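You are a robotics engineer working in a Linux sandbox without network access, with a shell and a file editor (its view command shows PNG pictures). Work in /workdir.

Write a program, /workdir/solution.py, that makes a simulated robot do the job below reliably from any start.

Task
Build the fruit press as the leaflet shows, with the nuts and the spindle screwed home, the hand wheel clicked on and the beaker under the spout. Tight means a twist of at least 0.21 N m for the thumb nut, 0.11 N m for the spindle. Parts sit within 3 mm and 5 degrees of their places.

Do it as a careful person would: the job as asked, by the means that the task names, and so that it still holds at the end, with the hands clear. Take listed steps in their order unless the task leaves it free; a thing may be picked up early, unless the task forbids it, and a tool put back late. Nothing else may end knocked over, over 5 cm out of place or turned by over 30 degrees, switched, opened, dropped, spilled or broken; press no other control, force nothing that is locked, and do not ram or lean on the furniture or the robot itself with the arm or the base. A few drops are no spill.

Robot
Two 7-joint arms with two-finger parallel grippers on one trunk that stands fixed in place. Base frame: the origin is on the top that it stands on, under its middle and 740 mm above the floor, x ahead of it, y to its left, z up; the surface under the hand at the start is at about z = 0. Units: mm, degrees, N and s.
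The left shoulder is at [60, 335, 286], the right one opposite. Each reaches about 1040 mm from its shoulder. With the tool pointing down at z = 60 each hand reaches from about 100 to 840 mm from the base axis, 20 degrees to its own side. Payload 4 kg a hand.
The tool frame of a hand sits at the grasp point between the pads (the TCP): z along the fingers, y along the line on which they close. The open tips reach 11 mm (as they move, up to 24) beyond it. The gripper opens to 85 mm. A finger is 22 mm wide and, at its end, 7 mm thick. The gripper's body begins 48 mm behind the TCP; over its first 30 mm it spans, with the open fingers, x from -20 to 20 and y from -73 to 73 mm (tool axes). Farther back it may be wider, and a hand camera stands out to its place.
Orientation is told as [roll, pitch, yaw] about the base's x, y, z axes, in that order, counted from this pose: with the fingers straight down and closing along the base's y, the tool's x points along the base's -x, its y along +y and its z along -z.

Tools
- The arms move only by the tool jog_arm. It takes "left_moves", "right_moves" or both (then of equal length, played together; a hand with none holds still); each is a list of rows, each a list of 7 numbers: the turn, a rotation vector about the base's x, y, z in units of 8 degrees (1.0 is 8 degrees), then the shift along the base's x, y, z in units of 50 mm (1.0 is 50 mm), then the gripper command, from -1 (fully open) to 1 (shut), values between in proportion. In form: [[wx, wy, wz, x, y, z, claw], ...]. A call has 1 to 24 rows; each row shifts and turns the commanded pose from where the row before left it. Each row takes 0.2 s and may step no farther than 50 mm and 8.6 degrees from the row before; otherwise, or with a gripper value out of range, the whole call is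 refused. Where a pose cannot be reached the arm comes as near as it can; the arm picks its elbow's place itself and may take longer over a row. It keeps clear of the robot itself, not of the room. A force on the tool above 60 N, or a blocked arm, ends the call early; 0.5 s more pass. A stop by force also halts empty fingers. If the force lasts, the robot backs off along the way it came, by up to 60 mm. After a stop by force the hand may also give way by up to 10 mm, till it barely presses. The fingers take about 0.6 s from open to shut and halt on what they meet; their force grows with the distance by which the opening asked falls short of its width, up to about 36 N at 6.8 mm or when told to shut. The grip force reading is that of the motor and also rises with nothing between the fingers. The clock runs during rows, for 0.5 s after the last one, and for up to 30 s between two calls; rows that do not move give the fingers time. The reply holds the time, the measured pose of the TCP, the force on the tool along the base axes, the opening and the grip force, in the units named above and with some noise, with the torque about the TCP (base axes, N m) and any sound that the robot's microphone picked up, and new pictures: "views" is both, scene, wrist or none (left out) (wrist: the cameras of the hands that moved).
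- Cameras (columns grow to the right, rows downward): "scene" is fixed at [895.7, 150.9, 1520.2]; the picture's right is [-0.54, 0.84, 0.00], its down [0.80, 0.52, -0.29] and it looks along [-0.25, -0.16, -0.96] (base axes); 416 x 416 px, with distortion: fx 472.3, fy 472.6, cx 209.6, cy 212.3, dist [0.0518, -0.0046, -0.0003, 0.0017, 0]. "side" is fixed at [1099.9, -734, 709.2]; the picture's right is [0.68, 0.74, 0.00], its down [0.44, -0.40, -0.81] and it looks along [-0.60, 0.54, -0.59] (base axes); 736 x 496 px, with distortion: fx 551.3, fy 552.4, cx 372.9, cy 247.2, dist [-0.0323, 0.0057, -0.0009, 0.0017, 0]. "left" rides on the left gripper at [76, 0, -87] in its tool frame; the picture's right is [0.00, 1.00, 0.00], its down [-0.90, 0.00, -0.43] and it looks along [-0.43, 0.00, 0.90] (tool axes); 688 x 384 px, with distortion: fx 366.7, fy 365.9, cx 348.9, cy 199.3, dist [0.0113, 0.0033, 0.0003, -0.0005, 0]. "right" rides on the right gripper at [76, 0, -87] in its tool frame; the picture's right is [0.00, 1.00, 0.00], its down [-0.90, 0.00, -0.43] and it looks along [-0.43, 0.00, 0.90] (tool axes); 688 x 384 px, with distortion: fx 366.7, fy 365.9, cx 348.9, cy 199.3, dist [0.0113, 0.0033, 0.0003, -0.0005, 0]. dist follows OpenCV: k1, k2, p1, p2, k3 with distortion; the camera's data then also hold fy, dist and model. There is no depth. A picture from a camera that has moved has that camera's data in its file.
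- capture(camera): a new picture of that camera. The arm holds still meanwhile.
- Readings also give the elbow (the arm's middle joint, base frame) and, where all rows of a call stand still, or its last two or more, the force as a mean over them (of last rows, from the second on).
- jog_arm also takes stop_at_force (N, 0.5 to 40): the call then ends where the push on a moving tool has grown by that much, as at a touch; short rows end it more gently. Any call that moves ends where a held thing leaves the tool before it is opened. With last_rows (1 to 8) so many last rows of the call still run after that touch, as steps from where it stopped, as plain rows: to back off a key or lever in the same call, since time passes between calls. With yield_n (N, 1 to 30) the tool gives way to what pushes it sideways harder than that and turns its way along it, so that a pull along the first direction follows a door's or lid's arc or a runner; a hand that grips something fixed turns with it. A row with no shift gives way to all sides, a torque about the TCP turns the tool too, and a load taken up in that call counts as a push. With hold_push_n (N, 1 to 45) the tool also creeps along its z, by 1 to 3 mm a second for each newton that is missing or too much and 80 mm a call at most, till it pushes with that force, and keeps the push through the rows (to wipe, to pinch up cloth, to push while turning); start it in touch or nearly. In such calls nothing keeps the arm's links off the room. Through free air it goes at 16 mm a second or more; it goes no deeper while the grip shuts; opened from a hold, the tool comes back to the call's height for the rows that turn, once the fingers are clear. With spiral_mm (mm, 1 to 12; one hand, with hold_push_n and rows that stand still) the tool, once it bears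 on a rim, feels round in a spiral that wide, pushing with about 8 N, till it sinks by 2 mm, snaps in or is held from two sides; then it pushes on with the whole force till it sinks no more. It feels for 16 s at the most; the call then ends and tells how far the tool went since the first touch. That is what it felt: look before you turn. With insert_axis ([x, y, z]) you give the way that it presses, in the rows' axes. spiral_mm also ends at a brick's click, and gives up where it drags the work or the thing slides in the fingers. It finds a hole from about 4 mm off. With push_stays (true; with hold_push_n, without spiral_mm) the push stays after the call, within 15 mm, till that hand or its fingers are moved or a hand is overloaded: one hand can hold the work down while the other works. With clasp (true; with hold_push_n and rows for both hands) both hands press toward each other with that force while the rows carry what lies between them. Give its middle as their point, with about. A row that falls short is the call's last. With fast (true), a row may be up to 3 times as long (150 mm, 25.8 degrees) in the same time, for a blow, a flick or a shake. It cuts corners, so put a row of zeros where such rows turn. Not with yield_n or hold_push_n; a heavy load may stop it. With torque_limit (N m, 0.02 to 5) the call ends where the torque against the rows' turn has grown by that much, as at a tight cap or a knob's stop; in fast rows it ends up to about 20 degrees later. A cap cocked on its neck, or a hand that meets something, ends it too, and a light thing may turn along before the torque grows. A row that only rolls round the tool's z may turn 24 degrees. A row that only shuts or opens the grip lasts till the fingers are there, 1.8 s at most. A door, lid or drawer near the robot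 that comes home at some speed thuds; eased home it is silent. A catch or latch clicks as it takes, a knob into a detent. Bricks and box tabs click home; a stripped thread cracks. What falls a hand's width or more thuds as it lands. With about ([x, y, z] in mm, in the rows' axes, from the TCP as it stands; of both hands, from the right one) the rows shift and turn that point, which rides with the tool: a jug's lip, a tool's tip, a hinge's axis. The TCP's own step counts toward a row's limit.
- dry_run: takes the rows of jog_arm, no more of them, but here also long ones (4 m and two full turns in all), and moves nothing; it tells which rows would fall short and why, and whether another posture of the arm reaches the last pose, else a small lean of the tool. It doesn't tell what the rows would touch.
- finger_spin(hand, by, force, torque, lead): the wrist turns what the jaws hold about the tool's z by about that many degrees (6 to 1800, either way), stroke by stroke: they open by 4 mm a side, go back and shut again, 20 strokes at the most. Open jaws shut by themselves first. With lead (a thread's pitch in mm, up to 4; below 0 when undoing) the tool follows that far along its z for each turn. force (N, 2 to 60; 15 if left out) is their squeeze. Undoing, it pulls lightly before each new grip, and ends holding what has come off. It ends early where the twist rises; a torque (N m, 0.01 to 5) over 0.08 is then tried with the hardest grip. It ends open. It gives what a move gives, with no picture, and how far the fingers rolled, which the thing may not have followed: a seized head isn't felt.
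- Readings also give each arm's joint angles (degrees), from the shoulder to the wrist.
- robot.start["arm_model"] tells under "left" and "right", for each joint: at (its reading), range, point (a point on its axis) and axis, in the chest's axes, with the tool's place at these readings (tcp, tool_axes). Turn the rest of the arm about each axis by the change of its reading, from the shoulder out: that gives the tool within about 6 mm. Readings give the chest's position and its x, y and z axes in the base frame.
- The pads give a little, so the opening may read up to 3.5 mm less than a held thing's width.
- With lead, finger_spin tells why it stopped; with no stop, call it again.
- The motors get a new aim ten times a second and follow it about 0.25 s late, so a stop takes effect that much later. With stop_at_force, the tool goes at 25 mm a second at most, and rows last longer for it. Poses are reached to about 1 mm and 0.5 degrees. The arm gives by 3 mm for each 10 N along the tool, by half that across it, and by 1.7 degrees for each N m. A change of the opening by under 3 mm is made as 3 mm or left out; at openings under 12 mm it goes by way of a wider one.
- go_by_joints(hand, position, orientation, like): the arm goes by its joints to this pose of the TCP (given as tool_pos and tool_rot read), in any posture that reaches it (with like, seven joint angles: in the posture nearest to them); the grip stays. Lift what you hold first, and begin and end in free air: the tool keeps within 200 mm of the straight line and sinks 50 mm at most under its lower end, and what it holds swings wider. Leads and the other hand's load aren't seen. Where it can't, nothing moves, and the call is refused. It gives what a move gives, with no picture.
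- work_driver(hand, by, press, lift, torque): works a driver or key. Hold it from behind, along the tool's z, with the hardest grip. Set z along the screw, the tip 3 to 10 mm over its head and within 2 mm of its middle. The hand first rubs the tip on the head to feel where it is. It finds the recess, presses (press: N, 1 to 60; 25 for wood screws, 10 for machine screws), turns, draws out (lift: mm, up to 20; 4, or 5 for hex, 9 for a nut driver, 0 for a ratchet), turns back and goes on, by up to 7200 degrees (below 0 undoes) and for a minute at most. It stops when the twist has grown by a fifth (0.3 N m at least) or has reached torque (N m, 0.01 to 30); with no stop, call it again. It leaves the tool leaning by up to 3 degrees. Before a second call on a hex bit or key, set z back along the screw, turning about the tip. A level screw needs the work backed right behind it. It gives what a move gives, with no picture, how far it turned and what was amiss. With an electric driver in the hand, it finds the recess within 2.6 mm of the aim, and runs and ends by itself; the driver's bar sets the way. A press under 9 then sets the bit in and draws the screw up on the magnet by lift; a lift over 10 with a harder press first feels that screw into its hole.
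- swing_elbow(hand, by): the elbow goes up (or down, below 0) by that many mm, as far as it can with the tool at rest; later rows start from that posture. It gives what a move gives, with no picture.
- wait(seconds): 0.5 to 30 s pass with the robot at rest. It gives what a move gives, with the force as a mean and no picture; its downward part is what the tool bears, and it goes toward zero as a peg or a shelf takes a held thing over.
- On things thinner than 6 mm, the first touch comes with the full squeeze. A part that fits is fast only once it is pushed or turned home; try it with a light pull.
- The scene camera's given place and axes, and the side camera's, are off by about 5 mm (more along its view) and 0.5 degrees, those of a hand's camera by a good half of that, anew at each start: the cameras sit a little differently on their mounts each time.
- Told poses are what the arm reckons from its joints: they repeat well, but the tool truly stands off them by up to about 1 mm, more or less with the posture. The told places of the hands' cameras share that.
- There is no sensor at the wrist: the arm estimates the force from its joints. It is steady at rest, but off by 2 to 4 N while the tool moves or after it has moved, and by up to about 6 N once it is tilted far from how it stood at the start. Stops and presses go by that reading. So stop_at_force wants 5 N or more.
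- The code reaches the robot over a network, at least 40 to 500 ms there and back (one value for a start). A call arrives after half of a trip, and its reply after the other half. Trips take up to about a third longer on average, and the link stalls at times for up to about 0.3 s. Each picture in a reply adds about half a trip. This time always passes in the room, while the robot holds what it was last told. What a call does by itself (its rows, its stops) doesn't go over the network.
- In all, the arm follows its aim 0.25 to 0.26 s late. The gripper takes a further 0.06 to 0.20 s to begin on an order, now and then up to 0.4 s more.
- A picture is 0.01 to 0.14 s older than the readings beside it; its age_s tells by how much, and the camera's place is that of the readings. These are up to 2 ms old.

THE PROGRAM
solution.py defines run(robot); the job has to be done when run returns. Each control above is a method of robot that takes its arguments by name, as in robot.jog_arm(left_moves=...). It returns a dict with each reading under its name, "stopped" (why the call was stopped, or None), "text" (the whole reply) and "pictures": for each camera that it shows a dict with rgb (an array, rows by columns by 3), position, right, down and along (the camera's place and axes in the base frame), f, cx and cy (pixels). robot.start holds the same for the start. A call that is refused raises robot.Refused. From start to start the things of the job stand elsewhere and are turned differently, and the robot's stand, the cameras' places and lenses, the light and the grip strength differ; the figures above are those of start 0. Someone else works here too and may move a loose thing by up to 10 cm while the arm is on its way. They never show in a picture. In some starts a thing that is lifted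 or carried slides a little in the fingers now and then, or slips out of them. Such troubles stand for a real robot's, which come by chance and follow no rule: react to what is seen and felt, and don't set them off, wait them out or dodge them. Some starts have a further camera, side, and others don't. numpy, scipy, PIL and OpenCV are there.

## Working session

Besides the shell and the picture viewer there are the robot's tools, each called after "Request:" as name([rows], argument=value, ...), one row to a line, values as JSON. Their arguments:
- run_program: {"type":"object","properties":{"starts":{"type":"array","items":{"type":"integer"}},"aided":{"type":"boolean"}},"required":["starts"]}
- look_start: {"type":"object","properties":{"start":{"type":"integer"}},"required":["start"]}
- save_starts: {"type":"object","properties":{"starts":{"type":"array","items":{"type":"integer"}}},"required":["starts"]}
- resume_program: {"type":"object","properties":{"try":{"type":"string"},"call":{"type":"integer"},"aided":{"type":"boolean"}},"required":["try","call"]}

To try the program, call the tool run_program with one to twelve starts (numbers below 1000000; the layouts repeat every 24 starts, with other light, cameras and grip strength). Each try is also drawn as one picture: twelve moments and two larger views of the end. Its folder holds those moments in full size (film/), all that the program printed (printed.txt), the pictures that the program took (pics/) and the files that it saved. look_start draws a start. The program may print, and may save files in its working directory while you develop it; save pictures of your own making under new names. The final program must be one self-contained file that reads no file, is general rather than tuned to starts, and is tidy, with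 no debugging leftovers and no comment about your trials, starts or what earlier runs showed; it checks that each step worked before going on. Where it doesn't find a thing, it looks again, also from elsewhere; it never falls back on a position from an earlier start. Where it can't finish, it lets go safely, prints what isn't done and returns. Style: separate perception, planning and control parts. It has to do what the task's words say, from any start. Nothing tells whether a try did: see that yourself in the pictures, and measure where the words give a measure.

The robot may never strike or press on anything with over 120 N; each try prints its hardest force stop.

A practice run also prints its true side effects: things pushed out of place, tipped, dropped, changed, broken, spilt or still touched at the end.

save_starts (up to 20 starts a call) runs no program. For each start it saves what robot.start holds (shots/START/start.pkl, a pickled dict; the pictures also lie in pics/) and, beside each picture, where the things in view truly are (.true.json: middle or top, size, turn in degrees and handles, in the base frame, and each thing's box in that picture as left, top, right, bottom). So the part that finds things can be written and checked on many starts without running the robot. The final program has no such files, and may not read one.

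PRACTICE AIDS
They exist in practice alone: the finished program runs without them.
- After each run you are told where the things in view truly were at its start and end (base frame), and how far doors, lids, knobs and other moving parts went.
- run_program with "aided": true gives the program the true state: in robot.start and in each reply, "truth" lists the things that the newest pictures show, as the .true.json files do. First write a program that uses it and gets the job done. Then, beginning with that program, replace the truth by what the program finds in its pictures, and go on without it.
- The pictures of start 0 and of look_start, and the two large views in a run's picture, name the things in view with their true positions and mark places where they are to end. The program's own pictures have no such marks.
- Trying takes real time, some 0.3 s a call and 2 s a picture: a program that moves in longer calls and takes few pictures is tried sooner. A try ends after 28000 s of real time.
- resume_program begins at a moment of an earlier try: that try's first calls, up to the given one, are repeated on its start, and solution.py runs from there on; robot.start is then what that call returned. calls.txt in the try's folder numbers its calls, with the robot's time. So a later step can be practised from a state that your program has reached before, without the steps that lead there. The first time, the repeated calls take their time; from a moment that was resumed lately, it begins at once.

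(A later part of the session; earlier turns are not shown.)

```bash
cd /workdir/dev; ls; wc -l src/*; cat src/10_geometry* src/20_kit*
```

```text
base.py
build.py
ed.py
ex1.py
ex2.py
ex3.py
ex4.py
ex5.py
ex6.py
ex7.py
ex8.py
fake.py
hooks.py
kin0.py
lg.sh
lib.py
lx.sh
mc.py
meas.py
mont.py
sh.sh
src
src_v1
src_v2
t1.py
t10.py
t11.py
t12.py
t13.py
t14.py
t15.py
t16.py
t17.py
t18.py
t19.py
t2.py
t20.py
t21.py
t22.py
t23.py
t24.py
t25.py
t26.py
t27.py
t28.py
t29.py
t3.py
t30.py
t31.py
t4.py
t40.py
t41.py
t42.py
t43.py
t44.py
t45.py
t5.py
t6.py
t7.py
t8.py
t9.py
   281 src/10_geometry.py
   225 src/20_kit.py
   724 src/30_perception.py
   459 src/40_planning.py
   189 src/50_control.py
   426 src/60_job.py
  2304 total
"""Builds the fruit press that the leaflet shows.

The file has six parts: geometry, the kit, perception, planning, control and the job.
Lengths are in mm, angles in degrees and forces in N. A pose is a 4 x 4 matrix.
"""
from collections import Counter, defaultdict
from dataclasses import dataclass, replace
from functools import cached_property, lru_cache
from itertools import islice, product, takewhile

import cv2
import numpy as np
from scipy.ndimage import gaussian_filter
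from scipy.optimize import least_squares
from scipy.spatial import ConvexHull, cKDTree
from scipy.spatial.transform import Rotation


# ======================================================================================
# Geometry
# ======================================================================================

inverse = np.linalg.inv
norm = np.linalg.norm
UP, DOWN = np.array([0.0, 0.0, 1.0]), np.array([0.0, 0.0, -1.0])


def shift(x=0.0, y=0.0, z=0.0):
    pose = np.eye(4)
    pose[:3, 3] = x, y, z
    return pose


def turn(x=0.0, y=0.0, z=0.0):
    """The pose that turns by a rotation vector."""
    pose = np.eye(4)
    pose[:3, :3] = Rotation.from_rotvec([x, y, z], degrees=True).as_matrix()
    return pose


def nudge(amounts):
    """The pose made of three shifts and a rotation vector."""
    return shift(*amounts[:3]) @ turn(*amounts[3:])


def moved(pose, points):
    return np.asarray(points) @ pose[:3, :3].T + pose[:3, 3]


def step_between(start, end):
    """The shift and the rotation vector, in the outer axes, that lead from one pose to another."""
    rotation = Rotation.from_matrix(end[:3, :3] @ start[:3, :3].T)
    return end[:3, 3] - start[:3, 3], rotation.as_rotvec(degrees=True)


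def blend(start, end, share):
    offset, rotation = step_between(start, end)
    pose = turn(*rotation * share) @ start
    pose[:3, 3] = start[:3, 3] + offset * share
    return pose


def bearing(vector):
    return np.degrees(np.arctan2(vector[1], vector[0]))


def heading(pose):
    return bearing(pose[:3, 0])


def angle_between(a, b):
    return np.degrees(np.arctan2(norm(np.cross(a, b)), np.dot(a, b)))


def wrapped(angle, period=360.0):
    return (angle + period / 2) % period - period / 2


def unit(vectors):
    return vectors / np.maximum(norm(vectors, axis=-1, keepdims=True), 1e-9)


def ramp(values, zero, one):
    return np.clip((values - zero) / (one - zero), 0.0, 1.0)


def disc(radius, x=0.0, y=0.0, sides=24):
    angles = (np.arange(sides) + 0.5) * 2 * np.pi / sides
    corner = radius * 3 / (2 + np.cos(np.pi / sides))
    return np.c_[x + corner * np.cos(angles), y + corner * np.sin(angles)]


def oblong(x0, x1, y0, y1):
    return np.array([[x0, y0], [x1, y0], [x1, y1], [x0, y1]], float)


def spun(outline, angle):
    return outline @ turn(z=angle)[:2, :2].T


def along_lines(starts, ends, step, short=0.0):
    """Evenly spaced points on straight lines, with the direction and the length each stands for.

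    A short line is taken for a piece of an arc and gets its middle only.
    """
    lengths = norm(ends - starts, axis=1)
    counts = np.where(lengths > max(short, step), np.round(lengths / step), 1).astype(int)
    line = np.repeat(np.arange(len(starts)), counts)
    share = np.concatenate([(np.arange(n) + 0.5) / n for n in counts])
    spans = (ends - starts)[line]
    return starts[line] + spans * share[:, None], unit(spans), (lengths / counts)[line]


class Solid:
    """A convex body lofted through (outline, height) levels, less the holes cut into it."""

    def __init__(self, material, *levels, holes=()):
        self.material = material
        self.holes = holes
        self.rings = np.array([np.c_[outline, np.full(len(outline), z)] for outline, z in levels])
        corners = self.rings.reshape(-1, 3)
        planes = np.unique(ConvexHull(corners).equations.round(5), axis=0)
        self.normals, self.offsets = planes[:, :3], planes[:, 3]
        self.middle = (corners.min(0) + corners.max(0)) / 2
        self.radius = norm(corners - self.middle, axis=1).max()

    def distance(self, points):
        """About how far points lie outside the body; negative inside."""
        distance = (points @ self.normals.T + self.offsets).max(1)
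        for hole in self.holes:
            sides = np.abs(hole.normals[:, 2]) < 0.99
            heights = hole.rings[:, 0, 2]
            within = (points[:, 2] > heights.min() - 1e-3) & (points[:, 2] < heights.max() + 1e-3)
            room = -(points @ hole.normals[sides].T + hole.offsets[sides]).max(1)
            distance = np.where(within, np.maximum(distance, room), distance)
        return distance

    def _span(self, origin, directions):
        rates = directions @ self.normals.T
        rates[np.abs(rates) < 1e-9] = 1e-9
        depths = -(self.normals @ origin + self.offsets) / rates
        entries, exits = np.where(rates < 0, depths, -np.inf), np.where(rates > 0, depths, np.inf)
        return (entries.max(1), exits.min(1),
                self.normals[entries.argmax(1)], self.normals[exits.argmin(1)])

    def cast(self, origin, directions):
        """How far along each ray the body begins (infinite for a miss), and its normal there."""
        depth, end, normal, _ = self._span(origin, directions)
        for hole in self.holes:
            enter, leave, _, wall = hole._span(origin, directions)
            through = (enter < depth + 1e-2) & (leave > depth)
            depth = np.where(through, leave, depth)
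            normal = np.where(through[:, None], -wall, normal)
        return np.where((depth < end - 1e-2) & (depth > 0), depth, np.inf), normal

    def lines(self):
        """Starts and ends of the edges of the body and of its holes."""
        starts = [self.rings.reshape(-1, 3), self.rings[:-1].reshape(-1, 3)]
        ends = [np.roll(self.rings, -1, axis=1).reshape(-1, 3), self.rings[1:].reshape(-1, 3)]
        for hole in self.holes:
            first, last = hole.lines()
            starts.append(first)
            ends.append(last)
        return np.vstack(starts), np.vstack(ends)

    def skin(self, step):
        """Points all over the surface."""
        rings = [along_lines(ring, np.roll(ring, -1, axis=0), step)[0] for ring in self.rings]
        for lower, upper in zip(self.rings, self.rings[1:]):
            count = int(np.ceil((upper[0, 2] - lower[0, 2]) / step))
            for share in np.arange(1, count) / count:
                ring = lower + (upper - lower) * share
                rings.append(along_lines(ring, np.roll(ring, -1, axis=0), step)[0])
        for ring in self.rings[[0, -1]]:
            xs, ys = (np.arange(low + step / 2, high, step)
                      for low, high in zip(ring.min(0)[:2], ring.max(0)[:2]))
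            rings.append(np.array([[x, y, ring[0, 2]] for x in xs for y in ys]).reshape(-1, 3))
        points = np.vstack(rings + [hole.skin(step) for hole in self.holes])
        return points[np.abs(self.distance(points)) < 0.01]


def prism(material, outline, bottom, top, holes=()):
    return Solid(material, (outline, bottom), (outline, top), holes=holes)


def bore(outline, bottom, top):
    return prism(None, outline, bottom, top)


class Shape:
    """The solids that make up one rigid thing."""

    def __init__(self, *solids):
        self.solids = solids

    def distance(self, points):
        return np.min([solid.distance(points) for solid in self.solids], axis=0)

    @cached_property
    def edges(self):
        starts, ends = (np.vstack(part) for part in zip(*(s.lines() for s in self.solids)))
        return along_lines(starts, ends, 2.5, 8.6)

    @cached_property
    def skin(self):
        points = np.vstack([solid.skin(4.0) for solid in self.solids])
        return points[self.distance(points) > -0.01]

    @cached_property
    def corners(self):
        points = np.vstack([solid.rings.reshape(-1, 3) for solid in self.solids])
        return points[ConvexHull(points).vertices]

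    @cached_property
    def middle(self):
        return (self.corners.min(0) + self.corners.max(0)) / 2

    @cached_property
    def size(self):
        return np.ptp(self.corners, axis=0)

    @cached_property
    def radius(self):
        return norm(self.corners - self.middle, axis=1).max()

    def normals(self, points):
        return unit(np.transpose([self.distance(points + step) - self.distance(points - step) for step in np.eye(3) / 2]))

    def lying(self, tilt):
        """The pose in which it touches the table, tilted about its y, with its middle over the origin."""
        pose = turn(y=tilt) @ shift(*-self.middle)
        return shift(z=-moved(pose, self.corners)[:, 2].min()) @ pose

    def flipped(self, pose, axis):
        return pose @ shift(*self.middle) @ turn(*180 * np.eye(3)[axis]) @ shift(*-self.middle)

    def unlike(self, pose, other):
        """How far its surface at one pose stands out of its body at another."""
        return self.distance(moved(inverse(other) @ pose, self.skin[::5])).max()


@dataclass(eq=False)
class Thing:
    name: str
    shape: Shape
    pose: np.ndarray
    host: "Thing" = None    # what it stands in, if it is not on the table
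    lift: float = 30.0      # how far it has to go straight up to be free
    built: "Seat" = None    # the leaflet's place for it, once it sits there
    lost: bool = False
    sought: bool = False    # since it was lost

    @property
    def tilt(self):
        return angle_between(self.pose[:3, 2], UP)

    @property
    def fallen(self):
        return self.tilt > 6

    @property
    def middle(self):
        return moved(self.pose, self.shape.middle)

    @property
    def skin(self):
        return moved(self.pose, self.shape.skin)

    def distance(self, points):
        return self.shape.distance(moved(inverse(self.pose), points))

    def at(self, pose):
        return replace(self, pose=pose)


def frame_of(host):
    return host.pose if host else np.eye(4)


def carried(motion, things):
    return [thing.at(motion @ thing.pose) for thing in things]
# ======================================================================================
# The kit: the shapes of the parts and of the hand, and where the leaflet puts each part.
# A part's frame lies in the middle of its underside, z up. The base's x points to the spout.
# ======================================================================================

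PLATE_TOP, SLOT_RADIUS, TENON = 90.0, 51.0, 14.0
ROD_OFFSET, ROD_TOP, STUD_TOP, BEAM_TOP = 102.0, 215.0, 246.0, 235.0
TONGUE_TOP = 12.0


def base_shape():
    slots = [bore(spun(oblong(45.3, 56.7, -12.7, 12.7), 45 * k), 88.5, 89.5) for k in range(8)]
    solids = [
        prism("enamel", oblong(-69.9, 69.9, -119.7, 119.7), 3, 8.5),
        prism("enamel", oblong(69.9, 137.8, -35.7, 35.7), 3, 8.5),
        prism("enamel", disc(78.1, sides=48), 68, 88, [bore(disc(74, sides=48), 76, 88)]),
        prism("enamel", oblong(76, 101, -11, 11), 66, 82, [bore(oblong(70, 101, -7, 7), 74, 82)]),
        prism("enamel", disc(64.2, sides=48), 74, 88.5),
        prism("steel", disc(64.2, sides=48), 88.5, 89.5, slots),
    ]
    for y in (-ROD_OFFSET, ROD_OFFSET):
        post = oblong(-17, 17, y - 13.4, y + 13.4)
        solids += [
            Solid("enamel", (oblong(-55.5, 55.5, y - 13.4, y + 13.4), 8.5), (post, 52)),
            prism("enamel", post, 52, 87),
            prism("enamel", oblong(-14, 14, 0.8 * y - 8, 0.8 * y + 8), 60, 78),
            prism("steel", disc(7.95, 0, y), 87, ROD_TOP - 0.5),
            prism("steel", disc(3.9, 0, y, 16), ROD_TOP - 0.5, STUD_TOP - 2),
        ]
    return Shape(*solids)


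def stave_shape():
    """A stave's round face looks along its x."""
    def section(radius):
        ys = np.linspace(-15.8, 15.8, 7)
        return np.vstack([np.c_[np.sqrt(radius ** 2 - ys ** 2) - SLOT_RADIUS, ys], [[-8.1, 15.8], [-8.1, -15.8]]])
    return Shape(prism("wood", oblong(-5, 5, -11.8, 11.8), 0, TENON),
                 prism("wood", section(58.9), TENON, 34), prism("wood", section(55.9), 34, 78),
                 Solid("wood", (section(52.9), 78), (section(52.9), 99.8), (section(51), 101.8)))


def hoop_shape(material, inner, outer, height):
    ring = prism(material, disc(outer, sides=48), 0, height, [bore(disc(inner, sides=48), 0, height)])
    lug = oblong(outer - 1, outer + 20.4, -5.6, 5.6)
    return Shape(ring, *(prism(material, spun(lug, angle), 0.5, 14.7) for angle in (0, 180)))


def knob(material, radius, bottom, top, bevel, x=0.0, y=0.0, sides=24):
    """A round body with a bevelled upper rim."""
    return Solid(material, *((disc(r, x, y, sides), z) for r, z in
                             ((radius, bottom), (radius, top - bevel), (radius - bevel, top))))


def wheel_shape():
    lobes = [knob("black", 10.9, 18.8, 29, 2.4, *spun(np.array([17.9, 0]), 60 * k), 18) for k in range(6)]
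    return Shape(prism("black", disc(12), 0, 18.8), knob("black", 25.4, 18.8, 29, 2.4), *lobes)


BASE = base_shape()
STAVE = stave_shape()
BLACK_HOOP = hoop_shape("black", 56.9, 61.3, 15.2)
BRASS_HOOP = hoop_shape("brass", 54.1, 58.2, 15.9)
PLUNGER = Shape(prism("wood", disc(41.7, sides=36), 0, 11.3), prism("wood", disc(13), 11.3, 96),
                knob("steel", 13.4, 96, 102, 1))
BEAM = Shape(prism("red", oblong(-15.8, 15.8, -116.7, 116.7), 0.3, 19.7,
                   [bore(disc(8.3), 0.3, 19.7)] + [bore(disc(4.4, 0, y, 16), 0.3, 19.7) for y in (-102, 102)]))
NUT = Shape(prism("brass", disc(8.5), 0, 13.6), knob("brass", 14.55, 13.6, 24, 1.6))
SPINDLE = Shape(prism("steel", disc(7.3), 0.5, 43), knob("steel", 13.85, 43, 69.2, 1.2),
                knob("steel", 5, 69.2, 83.3, 1.5, sides=16))
WHEEL = wheel_shape()
BEAKER = Shape(Solid("brass", (disc(20.5), 0), (disc(23.7), 47.3),
                     holes=[Solid(None, (disc(19), 3), (disc(21.9), 47.3))]))
RACK = Shape(prism("pale", oblong(-45, 45, -105, 105), 0, 19,
                   [bore(oblong(x - 6, x + 6, -105, 105), 6, 19) for x in (-28, 28)]))
BLOCK = Shape(prism("pale", oblong(-30, 30, -30, 30), 0, 47.3, [bore(disc(8.5), 4.3, 47.3)]))
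LEAFLET = Shape(Solid("paper", (oblong(-4, 0, -213, 213), 0), (oblong(-165, -161, -213, 213), 252)))


def tip_reach(opening):
    """How far the finger tips reach beyond the tool's frame."""
    return 24.5 - 13.5 * (opening / 85) ** 2


@lru_cache(maxsize=None)
def hand_shape(opening):
    """The gripper with its camera and wrist, in the tool's frame."""
    half, tip = opening / 2, tip_reach(opening)
    solids = [
        prism("hand", oblong(-20, 20, -42, 42), -100, -48),
        prism("hand", disc(38, sides=12), -150, -100),
        prism("hand", oblong(-55, -20, -17, 17), -120, -80),
        prism("hand", oblong(-45, 88, -50, 50), -215, -150),
        prism("hand", disc(48, sides=12), -350, -215),
        prism("camera", oblong(30, 96, -45, 45), -150, -79),
    ]
    for side in (-1, 1):
        def across(x, inner, outer):
            return oblong(-x, x, *sorted([side * inner, side * outer]))
        knuckle = max(62.0, half + 31)
        solids += [
            Solid("hand", (across(11, half, half + 13), tip - 38), (across(11, half, half + 7), tip)),
            Solid("hand", (across(20, 12, knuckle), -66), (across(20, half + 2, half + 33), tip - 46),
                  (across(14, half + 6, half + 15), tip - 32)),
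            Solid("hand", (across(20, 12, 42), -82), (across(20, 12, knuckle), -66)),
        ]
    return Shape(*solids)


FINGERS_DOWN = np.diag([1.0, -1.0, -1.0, 1.0])
CAMERA_IN_TOOL = shift(76, 0, -86) @ turn(y=-25.5) @ turn(z=90)


@dataclass(frozen=True, eq=False)
class Grasp:
    tool: np.ndarray        # the tool's pose in the part's frame
    point: tuple            # where the pads press, in the part's frame
    width: float
    spare: float            # how much wider the fingers stand before and after
    cost: float
    play: tuple             # how far the part may lie off, in the six freedoms of the tool
    back: np.ndarray        # the way by which the hand comes and goes, in the part's frame


def grasps(point, bearings, width, bite, spare, leans=(0,), cost=0.0, play=(1.5, 0.4, 2.5, 0.3, 0.6, 0.0), back=UP):
    """Grasps from above with the tips reaching `bite` past a point, leaning about the closing line."""
    return [Grasp(shift(*point) @ turn(z=angle) @ turn(y=lean) @ FINGERS_DOWN @ shift(z=bite - tip_reach(width)),
                  point, width, spare, cost + abs(lean) / 15, play, unit(back))
            for angle, lean in product(bearings, leans)]


def both_ways(*leans):
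    return (0, *leans, *(-lean for lean in leans))


@dataclass(frozen=True)
class Handle:
    """A straight stretch of a part by which it can be pinched however it lies."""
    start: tuple
    end: tuple
    width: float
    across: tuple = None    # the line on which the fingers close; None if the stretch is round


def shaft(bottom, top, width):
    return Handle((0, 0, bottom), (0, 0, top), width)


@dataclass(frozen=True, eq=False)
class Kind:
    shape: Shape
    period: float           # the turn after which it looks the same; 0 if it is round
    grasps: list = ()       # by which it is brought to its place
    handles: list = ()
    tilts: tuple = (0,)     # the turns about its y under which it lies still on the table
    topples: tuple = ()     # further tilts at which it may be let go, each with the one that it falls to
    look: float = 70.0      # how far back from the grasp the hand looks at it
    reversible: bool = False    # whether it is the same upside down


def hoop_kind(shape, wall, thickness):
    lug = wall + thickness / 2
    rim = [turn(z=angle)[:3, 0] for angle in (45, 90, 135, 225, 270, 315)]
    return Kind(shape, 180, grasps((-lug - 14.7, 0, 10), (0,), 12, 6, 14, (-6, -12), play=(2, 0.4, 3, 0.5, 4, 0.6)),
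                [Handle((side * (lug + 4), 0, 7.6), (side * (lug + 20), 0, 7.6), 12, (0, 1, 0)) for side in (-1, 1)]
                + [Handle(out * wall + UP, out * wall + 14 * UP, thickness, out) for out in rim],
                look=130, reversible=True)


STAVE_PLAY = 4, 0.4, 2.5, 0.4, 4, 0.6
KINDS = {
    "base": Kind(BASE, 360),
    "rack": Kind(RACK, 360),
    "block": Kind(BLOCK, 90),
    "stave": Kind(STAVE, 360, grasps((-3, 0, 92), (90, -90), 10, 10, 10, both_ways(6, 12, 16), 0, STAVE_PLAY)
                  + grasps((-3.5, 0, 91), (0, 180), 32, 9, 7, both_ways(10, 20, 30, 38), 1, STAVE_PLAY),
                  [Handle((-2, 0, 18), (-4, 0, 99), 32, (0, 1, 0)), Handle((-3.1, 0, 80), (-3.1, 0, 99), 10, (1, 0, 0)),
                   Handle((-1.6, 0, 36), (-1.6, 0, 76), 13, (1, 0, 0))], (94, -90), look=65),
    "black hoop": hoop_kind(BLACK_HOOP, 59.1, 4.4),
    "brass hoop": hoop_kind(BRASS_HOOP, 56.2, 4.1),
    "plunger": Kind(PLUNGER, 0, grasps((0, 0, 88), (0,), 26, 10, 12, both_ways(10, 20, 30)),
                    [shaft(25, 100, 26)], (0, 108)),
    "beam": Kind(BEAM, 180, grasps((0, 0, 12), (90,), 32, 6, 14, both_ways(8, 16, 24), play=(3, 0.4, 2.5, 0.3, 2, 0.5)),
                 [Handle((0, -70, 10), (0, 70, 10), 32, (1, 0, 0))]
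                 + [Handle((x, -70, 10), (x, 70, 10), 19.5, (0, 0, 1)) for x in (-11, 11)],
                 topples=((45, 0), (-45, 0)), look=150, reversible=True),
    "nut": Kind(NUT, 0, grasps((0, 0, 18), (0,), 29.5, 12, 12), [shaft(14, 23, 29.5), shaft(0.5, 13, 17)],
                (0, 66, 90, 180)),
    "spindle": Kind(SPINDLE, 0, grasps((0, 0, 56), (0,), 28, 8, 12), [shaft(44, 68, 28), shaft(70, 82, 10)], (83, 90)),
    "wheel": Kind(WHEEL, 60, grasps((0, 0, 22), (0,), 57.5, 13, 14, play=(1.5, 0.4, 2.5, 0.3, 0.6, 2)),
                  [shaft(19, 27.5, 57.5), shaft(0.5, 18, 24)], (0, 48, 180), ((78, 48),)),
    "beaker": Kind(BEAKER, 0, grasps((4, 0, 37), (0,), 45, 10, 12, (13, 17, 21, 25), back=(0.7, 0, 1)),
                   [shaft(12, 42, 44)], (0, 86, 180)),
}


@dataclass(frozen=True, eq=False)
class Seat:
    name: str               # of the part that belongs there
    pose: np.ndarray        # in the frame of its host
    entry: float            # how far above the seat the part first meets its host
    hover: float            # and how far above it the part is checked before it goes down
    period: float = 0.0     # the turn after which it takes the part as well, if that is not the part's own
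    aside: float = 0.0      # from how far along the host's x it is slid in
    pitch: float = 0.0      # of its thread
    thread: float = 0.0     # the length that is screwed in
    torque: float = 0.0     # asked for at the end, in N m
    clicks: bool = False


HOLDERS = {"rack": [Seat("stave", shift(x, y, 6), 13, 32, 180) for x in (-28, 28) for y in (-78, -26, 26, 78)],
           "block": [Seat("spindle", shift(z=4.3), 43, 55)]}
STEPS = [
    *(Seat("stave", turn(z=45 * k) @ shift(SLOT_RADIUS, 0, PLATE_TOP - TENON), TENON, 114)
      for k in (6, 2, 0, 4, 1, 7, 3, 5)),
    Seat("black hoop", shift(z=110), 70, 100),
    Seat("brass hoop", shift(z=154), 26, 55),
    Seat("plunger", shift(z=PLATE_TOP), 90, 115),
    Seat("beam", shift(z=ROD_TOP), 31, 65),
    *(Seat("nut", shift(0, y, BEAM_TOP), 11, 45, pitch=1.25, thread=7.5, torque=0.7)
      for y in (-ROD_OFFSET, ROD_OFFSET)),
    Seat("spindle", shift(z=BEAM_TOP - 43), 43, 75, pitch=1.5, thread=9, torque=0.4),
    Seat("wheel", shift(z=BEAM_TOP + 26) @ turn(z=30), 15, 60, clicks=True),
    Seat("beaker", shift(107, 0, TONGUE_TOP), 0, 25, aside=24),
]
```

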